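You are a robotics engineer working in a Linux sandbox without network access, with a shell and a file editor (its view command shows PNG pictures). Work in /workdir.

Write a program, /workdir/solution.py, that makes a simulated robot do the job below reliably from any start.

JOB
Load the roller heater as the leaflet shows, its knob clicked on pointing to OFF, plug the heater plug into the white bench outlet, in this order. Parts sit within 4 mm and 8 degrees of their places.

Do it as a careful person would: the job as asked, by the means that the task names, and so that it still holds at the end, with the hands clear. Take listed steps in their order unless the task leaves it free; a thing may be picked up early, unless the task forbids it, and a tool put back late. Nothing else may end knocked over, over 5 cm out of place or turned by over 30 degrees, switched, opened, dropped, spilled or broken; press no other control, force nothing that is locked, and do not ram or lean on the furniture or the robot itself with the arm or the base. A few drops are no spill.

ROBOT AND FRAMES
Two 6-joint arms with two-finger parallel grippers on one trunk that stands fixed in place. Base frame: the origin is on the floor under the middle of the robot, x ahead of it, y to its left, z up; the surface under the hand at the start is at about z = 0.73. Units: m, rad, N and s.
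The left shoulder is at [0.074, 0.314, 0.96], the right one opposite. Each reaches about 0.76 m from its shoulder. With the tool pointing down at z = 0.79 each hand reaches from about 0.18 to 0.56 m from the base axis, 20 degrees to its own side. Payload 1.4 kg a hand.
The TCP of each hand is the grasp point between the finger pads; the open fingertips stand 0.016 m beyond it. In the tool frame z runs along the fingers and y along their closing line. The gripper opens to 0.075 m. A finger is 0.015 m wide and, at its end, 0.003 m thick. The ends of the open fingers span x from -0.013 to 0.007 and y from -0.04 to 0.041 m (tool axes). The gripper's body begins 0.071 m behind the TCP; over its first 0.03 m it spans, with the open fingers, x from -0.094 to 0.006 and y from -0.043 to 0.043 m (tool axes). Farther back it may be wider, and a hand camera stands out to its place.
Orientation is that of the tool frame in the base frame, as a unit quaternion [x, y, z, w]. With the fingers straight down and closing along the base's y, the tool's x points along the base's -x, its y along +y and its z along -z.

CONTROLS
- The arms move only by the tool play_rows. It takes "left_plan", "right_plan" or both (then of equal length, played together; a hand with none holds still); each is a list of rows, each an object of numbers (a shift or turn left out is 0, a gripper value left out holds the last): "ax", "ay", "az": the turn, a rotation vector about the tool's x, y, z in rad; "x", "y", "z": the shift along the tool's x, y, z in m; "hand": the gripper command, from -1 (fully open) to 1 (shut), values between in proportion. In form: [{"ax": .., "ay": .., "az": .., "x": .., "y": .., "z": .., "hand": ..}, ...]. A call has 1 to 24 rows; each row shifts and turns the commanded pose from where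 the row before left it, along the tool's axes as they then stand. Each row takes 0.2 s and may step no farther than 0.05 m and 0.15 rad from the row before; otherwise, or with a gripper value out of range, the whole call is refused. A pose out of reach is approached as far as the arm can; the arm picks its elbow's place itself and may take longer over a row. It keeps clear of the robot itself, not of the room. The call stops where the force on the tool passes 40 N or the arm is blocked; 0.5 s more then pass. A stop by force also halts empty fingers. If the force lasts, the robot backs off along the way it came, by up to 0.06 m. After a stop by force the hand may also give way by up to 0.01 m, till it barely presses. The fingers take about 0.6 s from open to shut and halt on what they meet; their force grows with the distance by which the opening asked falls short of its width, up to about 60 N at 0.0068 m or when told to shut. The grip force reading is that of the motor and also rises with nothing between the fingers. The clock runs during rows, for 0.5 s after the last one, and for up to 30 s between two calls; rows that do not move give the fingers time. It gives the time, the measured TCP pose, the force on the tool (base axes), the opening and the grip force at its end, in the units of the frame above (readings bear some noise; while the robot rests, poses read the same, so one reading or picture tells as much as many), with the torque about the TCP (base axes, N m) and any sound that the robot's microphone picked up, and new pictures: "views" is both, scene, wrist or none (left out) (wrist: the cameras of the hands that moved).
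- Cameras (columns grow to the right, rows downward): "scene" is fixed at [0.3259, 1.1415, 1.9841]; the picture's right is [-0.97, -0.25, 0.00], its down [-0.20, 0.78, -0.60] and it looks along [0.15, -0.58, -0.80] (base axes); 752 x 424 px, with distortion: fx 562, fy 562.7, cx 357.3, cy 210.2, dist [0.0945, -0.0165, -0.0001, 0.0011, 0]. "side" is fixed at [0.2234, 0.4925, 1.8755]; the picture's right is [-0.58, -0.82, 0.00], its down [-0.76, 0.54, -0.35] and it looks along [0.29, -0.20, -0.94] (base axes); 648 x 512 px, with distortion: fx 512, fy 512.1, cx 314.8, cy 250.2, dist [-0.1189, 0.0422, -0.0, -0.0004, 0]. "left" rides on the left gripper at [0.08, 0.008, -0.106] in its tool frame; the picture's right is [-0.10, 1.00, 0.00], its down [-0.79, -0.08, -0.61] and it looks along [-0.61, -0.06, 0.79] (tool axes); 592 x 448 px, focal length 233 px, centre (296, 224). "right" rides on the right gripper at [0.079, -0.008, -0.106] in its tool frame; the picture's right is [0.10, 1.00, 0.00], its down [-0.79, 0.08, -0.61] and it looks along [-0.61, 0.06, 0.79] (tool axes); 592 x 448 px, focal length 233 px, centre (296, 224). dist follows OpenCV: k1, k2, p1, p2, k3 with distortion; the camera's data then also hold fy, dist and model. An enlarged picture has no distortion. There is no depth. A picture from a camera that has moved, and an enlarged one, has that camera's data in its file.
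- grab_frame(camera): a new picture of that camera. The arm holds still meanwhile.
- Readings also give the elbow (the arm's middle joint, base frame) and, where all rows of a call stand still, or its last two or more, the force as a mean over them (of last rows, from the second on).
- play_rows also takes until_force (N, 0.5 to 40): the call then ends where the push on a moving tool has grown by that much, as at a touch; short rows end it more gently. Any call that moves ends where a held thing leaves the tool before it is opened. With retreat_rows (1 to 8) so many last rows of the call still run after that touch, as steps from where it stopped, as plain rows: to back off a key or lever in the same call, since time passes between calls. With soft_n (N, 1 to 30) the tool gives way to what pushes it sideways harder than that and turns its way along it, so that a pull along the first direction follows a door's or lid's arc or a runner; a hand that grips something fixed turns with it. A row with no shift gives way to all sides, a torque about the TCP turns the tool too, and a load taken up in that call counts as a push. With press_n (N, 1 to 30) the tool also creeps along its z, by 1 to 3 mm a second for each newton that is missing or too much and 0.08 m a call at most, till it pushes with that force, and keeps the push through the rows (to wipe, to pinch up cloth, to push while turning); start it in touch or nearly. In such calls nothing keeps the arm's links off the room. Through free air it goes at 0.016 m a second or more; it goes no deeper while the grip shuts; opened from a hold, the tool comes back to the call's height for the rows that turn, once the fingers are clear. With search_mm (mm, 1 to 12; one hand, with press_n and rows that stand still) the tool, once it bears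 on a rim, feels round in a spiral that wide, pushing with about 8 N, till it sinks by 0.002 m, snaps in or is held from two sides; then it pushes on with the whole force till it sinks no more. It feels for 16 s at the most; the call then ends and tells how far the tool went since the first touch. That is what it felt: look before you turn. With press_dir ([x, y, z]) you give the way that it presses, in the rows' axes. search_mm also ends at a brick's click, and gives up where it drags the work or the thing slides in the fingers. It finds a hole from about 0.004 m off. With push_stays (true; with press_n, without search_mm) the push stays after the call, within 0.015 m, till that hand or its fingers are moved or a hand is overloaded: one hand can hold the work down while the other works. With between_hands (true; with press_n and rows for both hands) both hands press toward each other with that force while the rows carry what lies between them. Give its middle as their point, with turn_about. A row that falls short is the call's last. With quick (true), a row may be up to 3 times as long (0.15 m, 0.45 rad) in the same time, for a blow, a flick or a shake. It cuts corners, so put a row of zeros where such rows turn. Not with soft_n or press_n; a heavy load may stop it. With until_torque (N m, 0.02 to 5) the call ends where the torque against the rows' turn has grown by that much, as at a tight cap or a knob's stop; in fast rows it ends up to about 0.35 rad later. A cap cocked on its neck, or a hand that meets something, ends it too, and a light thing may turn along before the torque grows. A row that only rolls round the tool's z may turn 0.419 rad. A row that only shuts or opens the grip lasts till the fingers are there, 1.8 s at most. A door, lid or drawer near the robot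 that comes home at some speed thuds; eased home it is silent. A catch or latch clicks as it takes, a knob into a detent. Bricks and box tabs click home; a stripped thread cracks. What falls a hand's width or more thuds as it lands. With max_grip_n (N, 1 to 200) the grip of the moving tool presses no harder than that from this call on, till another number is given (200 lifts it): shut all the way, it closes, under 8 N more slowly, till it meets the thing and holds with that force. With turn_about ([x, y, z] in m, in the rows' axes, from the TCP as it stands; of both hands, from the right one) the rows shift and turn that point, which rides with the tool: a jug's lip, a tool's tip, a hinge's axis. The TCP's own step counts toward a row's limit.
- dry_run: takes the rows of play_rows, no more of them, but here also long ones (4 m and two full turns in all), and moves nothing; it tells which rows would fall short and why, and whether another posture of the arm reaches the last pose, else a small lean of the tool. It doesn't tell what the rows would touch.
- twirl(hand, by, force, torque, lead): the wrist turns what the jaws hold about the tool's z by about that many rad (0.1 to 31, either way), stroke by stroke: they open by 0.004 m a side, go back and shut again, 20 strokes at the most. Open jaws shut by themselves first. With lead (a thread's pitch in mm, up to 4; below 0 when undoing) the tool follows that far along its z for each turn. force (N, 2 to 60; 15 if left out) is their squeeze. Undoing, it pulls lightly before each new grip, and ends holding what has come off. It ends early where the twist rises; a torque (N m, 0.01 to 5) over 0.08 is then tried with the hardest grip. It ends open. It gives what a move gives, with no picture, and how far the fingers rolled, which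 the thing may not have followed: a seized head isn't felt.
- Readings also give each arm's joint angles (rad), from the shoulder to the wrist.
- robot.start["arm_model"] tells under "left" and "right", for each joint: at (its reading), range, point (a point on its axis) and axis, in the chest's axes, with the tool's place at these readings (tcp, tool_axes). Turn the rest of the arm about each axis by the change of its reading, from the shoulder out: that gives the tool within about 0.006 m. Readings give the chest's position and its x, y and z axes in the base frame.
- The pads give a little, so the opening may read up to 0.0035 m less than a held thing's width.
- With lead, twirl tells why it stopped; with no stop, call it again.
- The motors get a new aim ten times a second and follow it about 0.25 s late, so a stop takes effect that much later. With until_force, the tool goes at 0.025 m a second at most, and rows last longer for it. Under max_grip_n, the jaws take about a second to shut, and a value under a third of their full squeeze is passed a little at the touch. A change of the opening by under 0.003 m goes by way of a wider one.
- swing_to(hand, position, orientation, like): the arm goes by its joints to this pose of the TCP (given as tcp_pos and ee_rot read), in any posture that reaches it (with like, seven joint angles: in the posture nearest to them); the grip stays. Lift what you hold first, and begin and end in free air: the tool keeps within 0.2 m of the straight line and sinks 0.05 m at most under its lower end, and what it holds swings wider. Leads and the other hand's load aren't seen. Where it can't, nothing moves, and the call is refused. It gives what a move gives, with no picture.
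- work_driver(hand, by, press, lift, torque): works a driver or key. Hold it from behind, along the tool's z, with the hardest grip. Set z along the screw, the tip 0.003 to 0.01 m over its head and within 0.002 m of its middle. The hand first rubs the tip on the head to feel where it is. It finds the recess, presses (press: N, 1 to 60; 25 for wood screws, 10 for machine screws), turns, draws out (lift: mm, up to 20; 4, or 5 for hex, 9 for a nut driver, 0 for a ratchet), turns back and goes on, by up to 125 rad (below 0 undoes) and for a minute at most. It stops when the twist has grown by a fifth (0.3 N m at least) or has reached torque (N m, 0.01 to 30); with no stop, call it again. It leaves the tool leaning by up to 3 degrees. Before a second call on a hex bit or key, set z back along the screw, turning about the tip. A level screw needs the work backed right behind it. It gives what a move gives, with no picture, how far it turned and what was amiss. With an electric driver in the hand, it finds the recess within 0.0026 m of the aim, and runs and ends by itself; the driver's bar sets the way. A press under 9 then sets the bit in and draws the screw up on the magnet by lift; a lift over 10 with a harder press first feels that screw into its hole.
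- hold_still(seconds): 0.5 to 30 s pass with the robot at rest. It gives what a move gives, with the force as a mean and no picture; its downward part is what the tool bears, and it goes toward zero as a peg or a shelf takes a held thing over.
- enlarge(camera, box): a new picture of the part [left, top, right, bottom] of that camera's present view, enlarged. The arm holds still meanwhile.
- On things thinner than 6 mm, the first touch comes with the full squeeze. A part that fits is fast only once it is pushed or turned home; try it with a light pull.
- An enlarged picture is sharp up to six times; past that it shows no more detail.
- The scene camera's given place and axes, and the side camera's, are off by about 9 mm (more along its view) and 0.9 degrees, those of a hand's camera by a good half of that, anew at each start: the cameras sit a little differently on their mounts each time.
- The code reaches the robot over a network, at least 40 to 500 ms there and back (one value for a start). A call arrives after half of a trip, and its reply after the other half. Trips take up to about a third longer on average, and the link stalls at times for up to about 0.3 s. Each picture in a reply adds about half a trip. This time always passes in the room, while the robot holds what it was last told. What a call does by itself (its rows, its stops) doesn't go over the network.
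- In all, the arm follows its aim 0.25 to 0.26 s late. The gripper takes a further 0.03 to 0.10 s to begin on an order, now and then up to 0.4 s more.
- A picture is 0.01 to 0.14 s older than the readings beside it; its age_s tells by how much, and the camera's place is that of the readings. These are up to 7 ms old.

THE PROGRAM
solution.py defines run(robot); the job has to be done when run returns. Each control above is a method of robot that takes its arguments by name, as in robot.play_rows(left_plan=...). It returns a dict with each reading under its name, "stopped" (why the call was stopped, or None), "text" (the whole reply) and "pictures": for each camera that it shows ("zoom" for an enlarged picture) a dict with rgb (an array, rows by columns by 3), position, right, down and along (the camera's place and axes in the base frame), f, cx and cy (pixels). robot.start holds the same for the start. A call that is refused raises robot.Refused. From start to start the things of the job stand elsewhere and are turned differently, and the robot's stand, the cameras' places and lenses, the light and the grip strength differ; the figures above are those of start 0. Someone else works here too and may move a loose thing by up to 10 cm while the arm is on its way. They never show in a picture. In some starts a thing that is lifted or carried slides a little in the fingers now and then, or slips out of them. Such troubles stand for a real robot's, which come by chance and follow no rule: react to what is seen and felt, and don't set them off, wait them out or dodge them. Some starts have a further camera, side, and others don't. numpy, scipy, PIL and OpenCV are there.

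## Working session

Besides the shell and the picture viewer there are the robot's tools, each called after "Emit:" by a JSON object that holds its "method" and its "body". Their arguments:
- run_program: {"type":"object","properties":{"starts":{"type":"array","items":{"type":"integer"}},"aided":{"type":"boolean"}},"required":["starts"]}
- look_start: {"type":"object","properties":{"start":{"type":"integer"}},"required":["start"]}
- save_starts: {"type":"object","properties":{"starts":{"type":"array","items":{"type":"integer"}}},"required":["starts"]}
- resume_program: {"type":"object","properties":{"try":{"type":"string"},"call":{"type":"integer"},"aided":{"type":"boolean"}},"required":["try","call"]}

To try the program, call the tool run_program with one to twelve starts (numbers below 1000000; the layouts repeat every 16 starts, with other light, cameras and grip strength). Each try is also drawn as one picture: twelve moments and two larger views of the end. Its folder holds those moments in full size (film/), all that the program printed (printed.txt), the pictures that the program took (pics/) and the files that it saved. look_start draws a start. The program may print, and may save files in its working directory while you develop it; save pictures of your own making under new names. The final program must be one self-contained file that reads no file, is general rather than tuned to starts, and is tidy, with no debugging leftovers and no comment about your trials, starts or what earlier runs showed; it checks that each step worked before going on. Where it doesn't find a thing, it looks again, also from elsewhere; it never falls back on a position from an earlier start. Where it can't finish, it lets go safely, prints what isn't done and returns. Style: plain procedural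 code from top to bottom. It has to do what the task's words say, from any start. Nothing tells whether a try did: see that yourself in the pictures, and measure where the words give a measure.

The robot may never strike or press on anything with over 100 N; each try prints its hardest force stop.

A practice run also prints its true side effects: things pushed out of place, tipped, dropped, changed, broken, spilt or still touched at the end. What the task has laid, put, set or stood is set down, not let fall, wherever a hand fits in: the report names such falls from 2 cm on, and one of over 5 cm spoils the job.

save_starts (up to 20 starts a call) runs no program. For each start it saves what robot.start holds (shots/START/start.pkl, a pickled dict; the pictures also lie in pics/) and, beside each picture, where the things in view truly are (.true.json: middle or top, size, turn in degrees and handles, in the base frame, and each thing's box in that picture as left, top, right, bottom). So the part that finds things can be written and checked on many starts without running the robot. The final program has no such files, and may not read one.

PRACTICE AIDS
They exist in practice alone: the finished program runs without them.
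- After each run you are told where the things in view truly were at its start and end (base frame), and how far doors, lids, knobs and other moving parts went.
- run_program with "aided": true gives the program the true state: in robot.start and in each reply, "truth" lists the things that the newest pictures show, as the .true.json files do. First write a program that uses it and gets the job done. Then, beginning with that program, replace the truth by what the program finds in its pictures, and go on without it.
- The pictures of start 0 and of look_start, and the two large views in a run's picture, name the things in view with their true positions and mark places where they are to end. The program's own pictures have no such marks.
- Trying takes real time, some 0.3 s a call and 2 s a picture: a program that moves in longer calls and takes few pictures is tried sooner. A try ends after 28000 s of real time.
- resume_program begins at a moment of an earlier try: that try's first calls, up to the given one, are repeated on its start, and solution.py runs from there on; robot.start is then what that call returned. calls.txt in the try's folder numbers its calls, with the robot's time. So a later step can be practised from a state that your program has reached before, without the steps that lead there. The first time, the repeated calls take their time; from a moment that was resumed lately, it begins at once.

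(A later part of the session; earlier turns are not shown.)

Emit:
{"method": "run_program", "body": {"starts": [14,4,8,0]}}

```text
start 14: the program ran to its end; ended at 478 s after 221 calls; force stops 0; side effects: hr plug is still touched; hr cord is still touched; picture: runs/018_start14/film.png
truly, at the start (base frame, m): large heated roller middle [0.449, -0.087, 0.761], turned -82.0 degrees; large heated roller middle [0.399, 0.068, 0.761], turned -102.0 degrees; large heated roller middle [0.441, 0.253, 0.761], turned -166.0 degrees; large heated roller middle [0.481, -0.173, 0.761], turned -21.0 degrees; medium heated roller middle [0.388, -0.284, 0.761], turned 45.0 degrees; medium heated roller middle [0.363, -0.062, 0.761], turned 136.0 degrees; medium heated roller middle [0.32, -0.17, 0.761], turned -4.0 degrees; medium heated roller middle [0.781, 0.141, 0.761], turned 104.0 degrees; small heated roller middle [0.395, -0.209, 0.761], turned 153.0 degrees; small heated roller middle [0.495, 0.062, 0.761], turned -77.0 degrees; small heated roller middle [0.598, -0.291, 0.761], turned 57.0 degrees; small heated roller middle [0.388, -0.113, 0.761], turned -109.0 degrees; small heated roller middle [0.402, 0.164, 0.761], turned -126.0 degrees; roller pin pot middle [0.457, 0.365, 0.752], turned 82.0 degrees; clear roller cover middle [0.605, 0.566, 0.779], turned -127.0 degrees; heat knob middle [0.44, 0.474, 0.739], turned 53.0 degrees
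truly, at the end (base frame, m): large heated roller middle [0.449, -0.087, 0.761], turned -82.0 degrees; large heated roller middle [0.399, 0.068, 0.761], turned -102.0 degrees; large heated roller middle [0.441, 0.253, 0.761], turned -166.0 degrees; large heated roller middle [0.481, -0.173, 0.761], turned -21.0 degrees; medium heated roller middle [0.388, -0.284, 0.761], turned 45.0 degrees; medium heated roller middle [0.363, -0.062, 0.761], turned 136.0 degrees; medium heated roller middle [0.32, -0.17, 0.761], turned -4.0 degrees; medium heated roller middle [0.781, 0.141, 0.761], turned 104.0 degrees; small heated roller middle [0.395, -0.209, 0.761], turned 153.0 degrees; small heated roller middle [0.495, 0.062, 0.761], turned -77.0 degrees; small heated roller middle [0.598, -0.291, 0.761], turned 57.0 degrees; small heated roller middle [0.388, -0.113, 0.761], turned -109.0 degrees; small heated roller middle [0.402, 0.164, 0.761], turned -126.0 degrees; roller pin pot middle [0.612, 0.09, 0.774], turned 71.0 degrees; clear roller cover middle [0.594, 0.246, 0.815], turned -100.0 degrees; heat knob middle [0.524, 0.107, 0.775], turned -98.0 degrees
          press_dir=(-tool_of(hand)[2, :3]).tolist(), **options)
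  File "solution.py", line 676, in play
    reply = robot.play_rows(**{hand + "_plan": rows[first:first + 24]}, **options)
  File "solution.py", line 2022, in call
    r = f(**k); _LOG["n"] += 1; _LOG["t"] = r.get("time_s", _LOG["t"]); _LOG["truth"] = r.get("truth", _LOG["truth"]); _LOG["reply"] = r
           ~~~~~~~~~~~~^^
Refused: 40 is not a number from 1 to 30

start 4: the program ran to its end; ended at 492 s after 258 calls; force stops 0; side effects: hr plug is still touched; hr cord is still touched; picture: runs/018_start4/film.png
truly, at the start (base frame, m): large heated roller middle [0.375, 0.026, 0.761], turned -83.0 degrees; large heated roller middle [0.445, -0.233, 0.761], turned -51.0 degrees; large heated roller middle [0.312, -0.118, 0.761], turned -77.0 degrees; large heated roller middle [0.462, -0.085, 0.761], turned 112.0 degrees; medium heated roller middle [0.437, 0.097, 0.761], turned 95.0 degrees; medium heated roller middle [0.513, 0.07, 0.761], turned -110.0 degrees; medium heated roller middle [0.764, 0.182, 0.761], turned 42.0 degrees; medium heated roller middle [0.455, 0.228, 0.761], turned 167.0 degrees; small heated roller middle [0.444, 0.339, 0.761], turned -112.0 degrees; small heated roller middle [0.367, 0.136, 0.761], turned -93.0 degrees; small heated roller middle [0.496, -0.033, 0.761], turned 26.0 degrees; small heated roller middle [0.61, -0.225, 0.761], turned 69.0 degrees; small heated roller middle [0.485, -0.173, 0.761], turned 76.0 degrees; roller pin pot middle [0.455, 0.437, 0.752], turned -82.0 degrees; clear roller cover middle [0.647, 0.623, 0.779], turned -100.0 degrees; heat knob middle [0.434, 0.583, 0.739], turned 161.0 degrees
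truly, at the end (base frame, m): large heated roller middle [0.375, 0.026, 0.761], turned -83.0 degrees; large heated roller middle [0.445, -0.233, 0.761], turned -51.0 degrees; large heated roller middle [0.312, -0.118, 0.761], turned -77.0 degrees; large heated roller middle [0.462, -0.085, 0.761], turned 112.0 degrees; medium heated roller middle [0.437, 0.097, 0.761], turned 95.0 degrees; medium heated roller middle [0.513, 0.07, 0.761], turned -110.0 degrees; medium heated roller middle [0.41, 0.291, 0.761], turned -39.0 degrees; medium heated roller middle [0.455, 0.228, 0.761], turned 167.0 degrees; small heated roller middle [0.444, 0.339, 0.761], turned -112.0 degrees; small heated roller middle [0.367, 0.136, 0.761], turned -93.0 degrees; small heated roller middle [0.496, -0.033, 0.761], turned 26.0 degrees; small heated roller middle [0.61, -0.225, 0.761], turned 69.0 degrees; small heated roller middle [0.485, -0.173, 0.761], turned 76.0 degrees; roller pin pot middle [0.611, 0.161, 0.774], turned -104.0 degrees; clear roller cover middle [0.594, 0.318, 0.815], turned -100.0 degrees; heat knob middle [0.524, 0.177, 0.775], turned -105.0 degrees
          press_dir=(-tool_of(hand)[2, :3]).tolist(), **options)
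  File "solution.py", line 676, in play
    reply = robot.play_rows(**{hand + "_plan": rows[first:first + 24]}, **options)
  File "solution.py", line 2022, in call
    r = f(**k); _LOG["n"] += 1; _LOG["t"] = r.get("time_s", _LOG["t"]); _LOG["truth"] = r.get("truth", _LOG["truth"]); _LOG["reply"] = r
           ~~~~~~~~~~~~^^
Refused: 40 is not a number from 1 to 30

start 8: the program ran to its end; ended at 402 s after 199 calls; force stops 0; side effects: hr plug is still touched; hr cord is still touched; picture: runs/018_start8/film.png
truly, at the start (base frame, m): large heated roller middle [0.459, 0.346, 0.761], turned 177.0 degrees; large heated roller middle [0.402, 0.06, 0.761], turned 6.0 degrees; large heated roller middle [0.687, 0.092, 0.761], turned 43.0 degrees; large heated roller middle [0.511, 0.048, 0.761], turned -140.0 degrees; medium heated roller middle [0.685, -0.169, 0.761], turned 67.0 degrees; medium heated roller middle [0.39, -0.086, 0.761], turned 54.0 degrees; medium heated roller middle [0.361, -0.156, 0.761], turned -59.0 degrees; medium heated roller middle [0.505, 0.417, 0.761], turned -25.0 degrees; small heated roller middle [0.481, -0.036, 0.761], turned -66.0 degrees; small heated roller middle [0.423, 0.127, 0.761], turned -8.0 degrees; small heated roller middle [0.388, 0.258, 0.761], turned 16.0 degrees; small heated roller middle [0.44, -0.198, 0.761], turned -159.0 degrees; small heated roller middle [0.436, 0.229, 0.761], turned -37.0 degrees; roller pin pot middle [0.457, 0.454, 0.752], turned 116.0 degrees; clear roller cover middle [0.568, 0.66, 0.779], turned -92.0 degrees; heat knob middle [0.385, 0.362, 0.739], turned 123.0 degrees
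truly, at the end (base frame, m): large heated roller middle [0.459, 0.346, 0.761], turned 177.0 degrees; large heated roller middle [0.402, 0.06, 0.761], turned 6.0 degrees; large heated roller middle [0.687, 0.092, 0.761], turned 43.0 degrees; large heated roller middle [0.511, 0.048, 0.761], turned -140.0 degrees; medium heated roller middle [0.685, -0.169, 0.761], turned 67.0 degrees; medium heated roller middle [0.39, -0.086, 0.761], turned 54.0 degrees; medium heated roller middle [0.361, -0.156, 0.761], turned -59.0 degrees; medium heated roller middle [0.505, 0.417, 0.761], turned -25.0 degrees; small heated roller middle [0.481, -0.036, 0.761], turned -66.0 degrees; small heated roller middle [0.423, 0.127, 0.761], turned -8.0 degrees; small heated roller middle [0.388, 0.258, 0.761], turned 16.0 degrees; small heated roller middle [0.44, -0.198, 0.761], turned -159.0 degrees; small heated roller middle [0.436, 0.229, 0.761], turned -37.0 degrees; roller pin pot middle [0.613, 0.161, 0.774], turned 104.0 degrees; clear roller cover middle [0.594, 0.317, 0.815], turned -100.0 degrees; heat knob middle [0.524, 0.177, 0.775], turned -102.0 degrees
          press_dir=(-tool_of(hand)[2, :3]).tolist(), **options)
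  File "solution.py", line 676, in play
    reply = robot.play_rows(**{hand + "_plan": rows[first:first + 24]}, **options)
  File "solution.py", line 2022, in call
    r = f(**k); _LOG["n"] += 1; _LOG["t"] = r.get("time_s", _LOG["t"]); _LOG["truth"] = r.get("truth", _LOG["truth"]); _LOG["reply"] = r
           ~~~~~~~~~~~~^^
Refused: 40 is not a number from 1 to 30

start 0: the program ran to its end; ended at 501 s after 216 calls; force stops 1, the hardest at 40 N; side effects: hr plug is still touched; hr cord is still touched; picture: runs/018_start0/film.png
truly, at the start (base frame, m): large heated roller middle [0.477, 0.337, 0.761], turned -142.0 degrees; large heated roller middle [0.433, 0.075, 0.761], turned -24.0 degrees; large heated roller middle [0.508, 0.097, 0.761], turned -69.0 degrees; large heated roller middle [0.436, -0.225, 0.761], turned 172.0 degrees; medium heated roller middle [0.479, -0.094, 0.761], turned 158.0 degrees; medium heated roller middle [0.441, 0.292, 0.761], turned 103.0 degrees; medium heated roller middle [0.376, 0.279, 0.761], turned 64.0 degrees; medium heated roller middle [0.454, 0.406, 0.761], turned -67.0 degrees; small heated roller middle [0.417, 0.215, 0.761], turned -25.0 degrees; small heated roller middle [0.397, -0.074, 0.761], turned -104.0 degrees; small heated roller middle [0.34, 0.004, 0.761], turned -75.0 degrees; small heated roller middle [0.335, -0.125, 0.761], turned 124.0 degrees; small heated roller middle [0.365, 0.099, 0.761], turned 174.0 degrees; roller pin pot middle [0.486, 0.692, 0.752], turned 125.0 degrees; clear roller cover middle [0.648, 0.608, 0.779], turned -100.0 degrees; heat knob middle [0.381, 0.443, 0.739], turned 22.0 degrees
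truly, at the end (base frame, m): large heated roller middle [0.477, 0.337, 0.761], turned -142.0 degrees; large heated roller middle [0.433, 0.075, 0.761], turned -24.0 degrees; large heated roller middle [0.508, 0.097, 0.761], turned -69.0 degrees; large heated roller middle [0.436, -0.225, 0.761], turned 172.0 degrees; medium heated roller middle [0.479, -0.094, 0.761], turned 158.0 degrees; medium heated roller middle [0.441, 0.292, 0.761], turned 103.0 degrees; medium heated roller middle [0.376, 0.279, 0.761], turned 64.0 degrees; medium heated roller middle [0.454, 0.406, 0.761], turned -67.0 degrees; small heated roller middle [0.417, 0.215, 0.761], turned -25.0 degrees; small heated roller middle [0.397, -0.074, 0.761], turned -104.0 degrees; small heated roller middle [0.34, 0.004, 0.761], turned -75.0 degrees; small heated roller middle [0.335, -0.125, 0.761], turned 124.0 degrees; small heated roller middle [0.365, 0.099, 0.761], turned 174.0 degrees; roller pin pot middle [0.611, 0.161, 0.774], turned 82.0 degrees; clear roller cover middle [0.595, 0.318, 0.815], turned -100.0 degrees; heat knob middle [0.524, 0.177, 0.775], turned -98.0 degrees
          press_dir=(-tool_of(hand)[2, :3]).tolist(), **options)
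  File "solution.py", line 676, in play
    reply = robot.play_rows(**{hand + "_plan": rows[first:first + 24]}, **options)
  File "solution.py", line 2022, in call
    r = f(**k); _LOG["n"] += 1; _LOG["t"] = r.get("time_s", _LOG["t"]); _LOG["truth"] = r.get("truth", _LOG["truth"]); _LOG["reply"] = r
           ~~~~~~~~~~~~^^
Refused: 40 is not a number from 1 to 30
```

```bash
cd /workdir; for s in 14 4 8 0; do echo "== $s"; sed -n '/survey True/,$p' runs/018_start$s/log.txt | grep -E "behind|relay|text|felt|pressed|pull|again|sits|PART|search|no way|lost|over |taken|outlet" | cut -c1-175 | sed 's/ c[0-9]* / /; s/the commanded pose.*//; s/the left tool went since the first touch/went/; s/  */ /g'; done
```

```text
== 14
 214.0 #101 behind small [ 0.59 -0.29 0.73] -0.0322
 220.6 #104 hover 0.9559 [ 1.78 2.52 -1.32]
 249.0 #115 text: went: [0.0002, 0.0003, -0.0008] | heard: snap | stopped in row 4 (left hand): it sank and bears again, or is held f
 249.0 #115 resync left stopped in row 4 (left hand): it sank and bears again, or is held from two sides; 
 249.0 #115 felt [-0.45 -0.99 0.42 -6.34 23.9 1.36] [ 0.7 -1.2 -4.2]
 250.3 #116 pull 0.004 [-0.35 -0.79 0.31 -8.78 23.45 -0.21] [-0.4 0.2 -0.4]
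 251.5 #117 pull 0.008 [-0.27 -0.37 0.52 -6.07 23.66 0.75] [-0.4 0.4 -2.4]
 252.7 #118 pull 0.012 [-0.35 -0.37 0.62 -6.29 23.46 -0.96] [-0.7 0.2 -4.9]
 257.5 #120 again [-0.17 -0.55 -1.47 -7.61 21.94 0.21] [-0.3 1.4 10.9]
 262.1 #124 sits 0.875 [ 0.13 -0.47 -0.56 -4.35 0.92 -14.77]
 262.1 #124 PART knob True
 274.2 #129 hover 0.75 [ 0.52 -0.48 0.6 ]
 302.3 #145 sits 0.7368 [ 0.32 -0.19 0.61 -1.87 -4.96 -0.12]
 302.3 #145 PART pot True
 302.3 #145 load_part cover -7.0505
 302.3 #145 relay -2.0638 left (array([0.43, 0.44, 0.73]), array([-0., -0., 1.]))
 302.3 #145 approach left cover [611.06 561.82 728.53] -2.0638 39.8775
 312.6 #148 hover 0.7717 [ 1.03 -0.45 -0.46]
 336.9 #161 load_part cover -1.5663
 336.9 #161 approach left cover [431.66 437.85 729.43] -1.5663 36.0
 343.7 #164 hover 0.8261 [-0.14 -1.63 -1.48]
 371.4 #180 sits 0.7955 [-0.97 -0.96 -1.66 1.1 7.31 5.39]
 371.4 #180 PART cover True
 383.2 #184 hover 0.9 [ 1.8 -1.3 -3.41]
 386.9 #187 hover 0.88 [-0.32 -0.44 -0.08]
 416.7 #199 over 0.5873 [ 0.45 -0.66 -1.2 11.73 6.79 15.87]
 420.8 #202 over 0.6418 [ 0.31 -1.12 -1.37 8.16 10.08 14.18]
 428.7 #206 taken right 27.4 [-0.7 -1.3 -0.7] [-0.5 2. -0.9]
 453.6 #215 outlet 0.8763 [ 1.13 4.38 -0.28 0.47 2.05 12.89]
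 477.2 #220 text: went: [-0.001, -0.0005, -0.0118]
 477.2 #220 felt [ -0.78 -0.91 3.1 10.11 -15.56 9.68] [-1.6 1.1 8.4]
 heard = press_down(robot, hand, force + 10, 12)["text"]
== 4
 202.2 #105 behind medium [0.76 0.17 0.73] -3.2573
 202.2 #105 relay -3.751 left (array([0.41, 0.29, 0.73]), array([0., 0., 1.]))
 222.9 #115 hover 0.8387 [ 2.05 0.92 -0.68]
 247.4 #129 behind small [ 0.6 -0.24 0.73] -0.0337
 252.9 #132 hover 0.8676 [ 2.3 -1.59 -1.56]
 279.4 #145 text: went: [0.0001, -0.0001, -0.0008] | heard: snap | stopped in row 4 (left hand): it sank and bears again, or is held 
 279.4 #145 resync left stopped in row 4 (left hand): it sank and bears again, or is held from two sides; 
 279.4 #145 felt [ 1.05 1.34 -0.56 10.56 2.15 3.87] [-1.7 1.2 -2.5]
 280.4 #146 text: heard: pop
 280.4 #146 pull 0.004 [ 0.95 1.37 -0.06 10.56 2.16 3.94] [ 2.7 0.7 -0.5]
 281.5 #147 pull 0.008 [ 0.89 1.34 1.64 11.24 4.81 3.13] [-0.4 -0.3 0.4]
 282.5 #148 pull 0.012 [ 0.81 1.35 3.83 11.24 4.83 3.39] [ 0.5 0. -0.3]
 286.9 #150 text: heard: snap
 286.9 #150 again [ 1.47 1.25 -2.05 9.9 -0.66 0.27] [ 0. -0.8 12.5]
 293.2 #158 sits 0.7206 [ 0.8 0.96 -1.15 0.03 -2.47 -25.67]
 293.2 #158 PART knob True
 302.3 #162 hover 0.8026 [ 3. 0.91 -0.07]
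 327.1 #178 sits 0.6842 [ 0.68 -0.39 0.31 -3.05 -2.92 -0.09]
 327.1 #178 PART pot True
 327.1 #178 load_part cover -4.3789
 327.1 #178 relay -4.9779 left (array([0.44, 0.52, 0.73]), array([0., 0., 1.]))
 327.1 #178 approach left cover [652.18 613.62 730.1 ] -4.3789 60.0088
 336.7 #181 hover 0.6136 [ 2.75 -1.26 -0.44]
 369.7 #198 load_part cover -1.9432
 369.7 #198 approach left cover [432.63 504.85 730.02] -1.9432 36.0
 373.0 #201 hover 0.7204 [ 0.83 0.24 -1.17]
 399.1 #218 sits 0.7692 [ 0.06 -0. -1.7 2.1 4.79 -0.09]
 399.1 #218 PART cover True
 410.1 #222 hover 0.81 [ 6.65 1.35 -2.21]
 413.6 #225 hover 0.85 [-4.12 -0.89 0.46]
 443.3 #238 over 0.6182 [ 0.67 -2.93 -1.19 8.81 9.18 10.23]
 446.3 #241 over 0.6935 [ 0.89 -2.53 -1.09 13.48 15.15 11.93]
 452.0 #244 taken right 27.0 [ 0. -0.3 -0.3] [0.7 1.1 0.1]
 475.8 #253 outlet 0.8469 [ 0.71 3.07 0.84 -2.83 0.72 12.82]
 491.6 #257 text: went: [0.0006, -0.0002, -0.0068]
 491.6 #257 felt [0.98 0.03 0.04 4.02 7.77 0.56] [-2.7 1.6 9.9]
 heard = press_down(robot, hand, force + 10, 12)["text"]
== 8
 152.7 #82 behind large [0.68 0.09 0.73] -0.5468
 152.7 #82 behind medium [ 0.67 -0.18 0.73] -0.2644
 182.2 #86 hover 0.9706 [ 0.9 -1.52 -0.73]
 203.6 #95 text: went: [-0.0006, 0.0003, -0.0006] | stopped in row 4 (left hand): it sank and bears again, or is held from two sides;
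 203.6 #95 resync left stopped in row 4 (left hand): it sank and bears again, or is held from two sides; 
 203.6 #95 felt [ 0.04 -0.04 -0.76 2.98 -3.02 0.58] [ 1. -1.2 0.8]
 206.6 #96 text: heard: snap
 206.6 #96 pressed [ 0.68 0.03 -4.76 5. -1.43 -4.3 ] [-8.6 0.9 20.6]
 207.6 #97 pull 0.004 [ 0.74 0.31 -4.48 6.27 -2.97 -4.98] [-6.8 1. 18.3]
 208.6 #98 pull 0.008 [ 0.77 0.3 -4.28 6.25 -2.97 -5.45] [-7. 1.3 17.1]
 209.6 #99 pull 0.012 [ 0.97 0.23 -3.58 6.26 -2.95 -5.37] [-2.8 -0.5 16.1]
 214.0 #101 again [ 0.87 0.25 -4.28 6.64 -1.87 -13.33] [-4.5 0.2 17.1]
 217.6 #105 sits 0.6786 [ 0.29 0.6 -0.39 4.17 -6.97 7.35]
 217.6 #105 PART knob True
 227.7 #109 hover 0.8158 [ 1.46 -1.28 1.35]
 252.3 #125 sits 0.6579 [ 1.65 -0.22 0.5 -1.28 -2.08 -0.12]
 252.3 #125 PART pot True
 252.3 #125 load_part cover -1.9919
 252.3 #125 approach left cover [560.13 657.91 729.39] -1.9919 43.8444
 259.1 #128 hover 0.573 [ 0.54 -0.28 -0.98]
 269.7 #133 no way left [0.42 0.53 0.9 ]
 286.0 #141 load_part cover -1.9888
 286.0 #141 approach left cover [424.68 528.25 730.64] -1.9888 36.0
 288.5 #144 hover 0.7033 [-2.9 2.26 -1.12]
 315.1 #162 sits 0.8539 [-0.61 -0.43 -1.76 0.77 12.13 8.37]
 315.1 #162 PART cover True
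 326.1 #166 hover 0.92 [ 2.39 -1.93 -1.12]
 353.0 #178 over 0.6481 [ 2.2 -1.43 -0.04 5.38 4.11 16.3 ]
 356.2 #181 over 0.7258 [ 1.83 -2.06 -0.67 8.76 13.36 17.85]
 362.8 #185 taken right 27.0 [ 0.7 -0.9 -1.2] [1. 1.1 0.1]
 386.1 #194 outlet 0.82 [ 4.13 3.11 0.32 -1.55 2.19 4.79]
 401.9 #198 text: went: [0.0008, -0.0002, -0.0066]
 401.9 #198 felt [ 1.56 -1.35 -0.53 4.14 29.11 -7.93] [-2.9 0.9 10.9]
 heard = press_down(robot, hand, force + 10, 12)["text"]
== 0
 201.6 #86 hover 0.9706 [ 2.36 3.64 -1.81]
 230.2 #97 text: went: [-0.0002, 0.0005, -0.0007] | heard: snap | stopped in row 4 (left hand): it sank and bears again, or is held f
 230.2 #97 resync left stopped in row 4 (left hand): it sank and bears again, or is held from two sides; 
 230.2 #97 felt [-0.07 -0.29 -0.35 -3.99 -4.6 -0.45] [ 0.8 -0.6 -3.2]
 231.5 #98 pull 0.004 [-0.07 -0.29 -0.45 -3.99 -4.6 -0.45] [ 1.8 -0.7 -0.6]
 233.0 #99 pull 0.008 [ 0. -0.3 -0.36 -3.97 -4.59 -0.7 ] [ 2.3 -0.4 -3. ]
 234.3 #100 pull 0.012 [-0.01 -0.53 -0.22 -4.52 -1.89 -1.09] [ 1.7 0. -5.6]
 239.8 #102 again [ -0.44 -0.25 -1.27 -6.75 -12.26 1.26] [-2.6 1.4 12.8]
 241.0 #103 text: stops so far: 1, the hardest at 40 N | stopped in row 1 (left hand): the force on the tool passed its limit at 40 N (the readings are from after the st
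 242.8 #104 text: stops so far: 1, the hardest at 40 N
 244.4 #105 text: stops so far: 1, the hardest at 40 N
 244.4 #106 sits 0.9118 [ 0.25 -0.65 -0.99 -1.23 1.22 -19.42]
 244.4 #106 PART knob True
 252.2 #107 text: stops so far: 1, the hardest at 40 N
 253.6 #108 text: stops so far: 1, the hardest at 40 N
 254.8 #109 text: stops so far: 1, the hardest at 40 N
 256.4 #110 text: stops so far: 1, the hardest at 40 N
 256.4 #111 hover 0.8421 [ 1.24 1.91 -2.05]
 259.1 #112 text: stops so far: 1, the hardest at 40 N
 261.6 #113 text: stops so far: 1, the hardest at 40 N
 263.6 #114 text: stops so far: 1, the hardest at 40 N
 265.6 #115 text: stops so far: 1, the hardest at 40 N
 271.7 #116 text: stops so far: 1, the hardest at 40 N
 273.9 #117 text: stops so far: 1, the hardest at 40 N
 275.4 #118 text: stops so far: 1, the hardest at 40 N
 278.1 #120 text: stops so far: 1, the hardest at 40 N
 280.0 #121 text: stops so far: 1, the hardest at 40 N
 282.1 #122 text: stops so far: 1, the hardest at 40 N
 283.9 #123 text: stops so far: 1, the hardest at 40 N
 285.3 #124 text: stops so far: 1, the hardest at 40 N
 286.7 #125 text: stops so far: 1, the hardest at 40 N
 288.3 #126 text: stops so far: 1, the hardest at 40 N
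 290.1 #127 text: stops so far: 1, the hardest at 40 N
 291.6 #128 text: stops so far: 1, the hardest at 40 N
 291.6 #129 sits 0.6974 [ 0.49 -0.36 0.35 -1.06 -0.32 0.02]
 291.6 #129 PART pot True
 291.6 #129 load_part cover -5.2229
 291.6 #129 relay -5.2414 left (array([0.48, 0.55, 0.73]), array([-0., 0., 1.]))
 291.6 #129 approach left cover [685.98 576.92 728.3 ] -5.2229 64.0041
 301.0 #130 text: stops so far: 1, the hardest at 40 N
 302.6 #131 text: stops so far: 1, the hardest at 40 N
 302.6 #132 hover 0.6742 [1.92 0.3 0.08]
 305.7 #133 text: stops so far: 1, the hardest at 40 N
 307.7 #134 text: stops so far: 1, the hardest at 40 N
 309.5 #135 text: stops so far: 1, the hardest at 40 N
 311.5 #136 text: stops so far: 1, the hardest at 40 N
 313.1 #137 text: stops so far: 1, the hardest at 40 N
 317.6 #138 text: stops so far: 1, the hardest at 40 N
 324.6 #139 text: stops so far: 1, the hardest at 40 N
 329.4 #140 text: stops so far: 1, the hardest at 40 N
 331.1 #141 text: stops so far: 1, the hardest at 40 N
 334.0 #143 text: stops so far: 1, the hardest at 40 N
 336.4 #144 text: stops so far: 1, the hardest at 40 N
 338.4 #145 text: stops so far: 1, the hardest at 40 N
 340.1 #146 text: stops so far: 1, the hardest at 40 N
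 341.7 #147 text: stops so far: 1, the hardest at 40 N
 343.5 #148 text: stops so far: 1, the hardest at 40 N
 343.5 #148 load_part cover -1.5895
 343.5 #148 approach left cover [480.29 567.48 729.78] -1.5895 36.0
 346.0 #149 text: stops so far: 1, the hardest at 40 N
 347.6 #150 text: stops so far: 1, the hardest at 40 N
 347.6 #151 hover 0.8511 [-1.13 1.41 -2.82]
 350.9 #152 text: stops so far: 1, the hardest at 40 N
 352.9 #153 text: stops so far: 1, the hardest at 40 N
 354.6 #154 text: stops so far: 1, the hardest at 40 N
 356.6 #155 text: stops so far: 1, the hardest at 40 N
 358.1 #156 text: stops so far: 1, the hardest at 40 N
 364.1 #157 text: stops so far: 1, the hardest at 40 N
 365.3 #158 text: stops so far: 1, the hardest at 40 N
 366.8 #159 text: stops so far: 1, the hardest at 40 N
 369.2 #161 text: stops so far: 1, the hardest at 40 N
 371.4 #162 text: stops so far: 1, the hardest at 40 N
 373.4 #163 text: stops so far: 1, the hardest at 40 N
 375.4 #164 text: stops so far: 1, the hardest at 40 N
 377.2 #165 text: stops so far: 1, the hardest at 40 N
 380.1 #166 text: stops so far: 1, the hardest at 40 N
 381.4 #167 text: stops so far: 1, the hardest at 40 N
 382.9 #168 text: stops so far: 1, the hardest at 40 N
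 384.9 #169 text: stops so far: 1, the hardest at 40 N
 386.4 #170 text: stops so far: 1, the hardest at 40 N
 386.4 #171 sits 0.8111 [ 0.3 0.26 -1.82 2.53 8.83 5.81]
 386.4 #171 PART cover True
 392.7 #172 text: stops so far: 1, the hardest at 40 N
 398.4 #173 text: stops so far: 1, the hardest at 40 N
 400.0 #174 text: stops so far: 1, the hardest at 40 N
 400.0 #175 hover 0.9 [ 1.91 -1.1 -1.31]
 402.8 #176 text: stops so far: 1, the hardest at 40 N
 405.7 #177 text: stops so far: 1, the hardest at 40 N
 407.7 #178 text: stops so far: 1, the hardest at 40 N
 409.8 #179 text: stops so far: 1, the hardest at 40 N
 411.6 #180 text: stops so far: 1, the hardest at 40 N
 417.9 #181 text: stops so far: 1, the hardest at 40 N
 422.9 #182 text: stops so far: 1, the hardest at 40 N
 424.4 #183 text: stops so far: 1, the hardest at 40 N
 430.7 #185 text: stops so far: 1, the hardest at 40 N
 432.7 #186 text: stops so far: 1, the hardest at 40 N
 434.3 #187 text: stops so far: 1, the hardest at 40 N
 436.4 #189 text: stops so far: 1, the hardest at 40 N
 438.7 #191 text: stops so far: 1, the hardest at 40 N
 440.8 #193 text: stops so far: 1, the hardest at 40 N
 440.8 #193 over 0.4583 [-1.12 -3.85 -1.25 -1.96 2.71 -4.58]
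 442.9 #194 text: stops so far: 1, the hardest at 40 N
 444.5 #195 text: stops so far: 1, the hardest at 40 N
 446.6 #197 text: stops so far: 1, the hardest at 40 N
 446.6 #198 over 0.549 [-1.35 -3.7 -2.11 4.77 3.13 -6.23]
 449.4 #199 text: stops so far: 1, the hardest at 40 N
 451.4 #200 text: stops so far: 1, the hardest at 40 N
 453.7 #201 text: stops so far: 1, the hardest at 40 N
 453.7 #201 taken right 27.5 [ 0.2 -0.4 -0.3] [1.1 1. 0.1]
 455.0 #202 text: stops so far: 1, the hardest at 40 N
 457.2 #203 text: stops so far: 1, the hardest at 40 N
 463.0 #204 text: stops so far: 1, the hardest at 40 N
 466.3 #205 text: stops so far: 1, the hardest at 40 N
 467.7 #206 text: stops so far: 1, the hardest at 40 N
 473.6 #207 text: stops so far: 1, the hardest at 40 N
 478.7 #208 text: stops so far: 1, the hardest at 40 N
 480.3 #209 text: stops so far: 1, the hardest at 40 N
 480.3 #210 outlet 0.7959 [ 2.25 1.52 -3.24 3.08 1.07 -9.27]
 482.9 #211 text: stops so far: 1, the hardest at 40 N
 485.0 #212 text: stops so far: 1, the hardest at 40 N
 487.0 #213 text: stops so far: 1, the hardest at 40 N
 489.1 #214 text: stops so far: 1, the hardest at 40 N
 500.4 #215 text: went: [-0.0004, -0.0003, -0.0074] | stops so far: 1, the hardest at 40 N
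 500.4 #215 felt [ -1.97 1.71 1.67 9.53 -17.98 -26.4 ] [-2.1 1.6 8.4]
 heard = press_down(robot, hand, force + 10, 12)["text"]
```

```bash
cd /workdir; ls; wc -l src/*; cat build.py; cat harness.py
```

```text
H.pkl
build.py
cal.pkl
cal2.pkl
dev.py
devlib.py
ex
harness.py
hm.py
kin.py
mklay.py
mont.py
old
pics
runs
shots
show.py
solution.py
src
start0
sub.py
t1.py
t10.py
t11.py
t12.py
t13.py
t14.py
t15.py
t16.py
t17.py
t18.py
t19.py
t2.py
t20.py
t3.py
t4.py
t5.py
t6.py
t7.py
t8.py
t9.py
t9b.py
t9c.py
tmp
truth.pkl
vis.py
    96 src/10_base.py
   105 src/20_arm.py
   114 src/25_shapes.py
   310 src/30_vision.py
   245 src/35_move.py
   121 src/40_calib.py
   176 src/42_find.py
   102 src/44_things.py
   124 src/45_survey.py
   134 src/55_plan.py
   202 src/60_handle.py
   115 src/70_jobs.py
   137 src/80_plug.py
    21 src/90_run.py
  2002 total
"""build.py EXPERIMENT.py [STATE.pkl]  -> solution.py for practice;  build.py final -> the clean program"""
import sys,glob,re,pickle,base64,zlib
src=''.join(open(f).read() for f in sorted(glob.glob('/workdir/src/*.py')))
if sys.argv[1]=='final':
    out=''.join(l for l in src.splitlines(True) if '#DBG' not in l).rstrip()+'\n'
else:
    out=src.replace('def run(robot):','def run_job(robot):')+open('/workdir/harness.py').read()
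    if len(sys.argv)>2:
        d=pickle.load(open(sys.argv[2],'rb'));d={k:d[k] for k in('ARMS','WORLD','n')}
        out+='import base64,zlib\n_S=_pk.loads(zlib.decompress(base64.b64decode(%r)))\n'%base64.b64encode(zlib.compress(pickle.dumps(d)))
        out+='def restore():\n    ARMS.update(_S["ARMS"]);WORLD.update(_S["WORLD"]);_LOG["n"]=_S["n"]\n'
    out+=open(sys.argv[1]).read()+'''
def run(robot):
    import traceback
    try: experiment(_Spy(robot))
    except Exception: note(traceback.format_exc()); print(traceback.format_exc()[-600:])
    note("end")
'''
compile(out,'solution.py','exec');open('/workdir/solution.py','w').write(out)
# ---- development harness
import pickle as _pk, time as _time
np.set_printoptions(precision=2, suppress=True, linewidth=200)
_LOG = {"t": 0.0, "n": 0, "truth": None}
def note(*a):
    with open("log.txt", "a") as f:
        print("%6.1f #%d c%.0f" % (_LOG["t"], _LOG["n"], _time.process_time()), *[round(float(x), 4) if isinstance(x, (float, np.floating)) else x for x in a], file=f)
def _light(x):
    if isinstance(x, dict): return {k: (np.round(v).astype(np.uint8) if k == "image" else _light(v)) for k, v in x.items()}
    if isinstance(x, list): return [_light(v) for v in x]
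    return x
def dump(tag, **data):
    data = _light(data); data.update(ARMS=ARMS, WORLD=WORLD, truth=_LOG["truth"], n=_LOG["n"])
    _pk.dump(data, open("d%04d_%s.pkl" % (_LOG["n"], tag), "wb"))
class _Spy:
    def __init__(self, robot): self._r = robot; self.start = robot.start; self.Refused = robot.Refused
    def __getattr__(self, name):
        f = getattr(self._r, name)
        def call(**k):
            r = f(**k); _LOG["n"] += 1; _LOG["t"] = r.get("time_s", _LOG["t"]); _LOG["truth"] = r.get("truth", _LOG["truth"]); _LOG["reply"] = r
            extra = [l for l in r["text"].split("\n") if not l.startswith(("left_", "right_", "time_s", "chest", "left joints", "right joints")) and l.strip()]
            if name not in ("grab_frame", "enlarge") and extra: note("  text:", " | ".join(extra)[:330])
            return r
        return call
```

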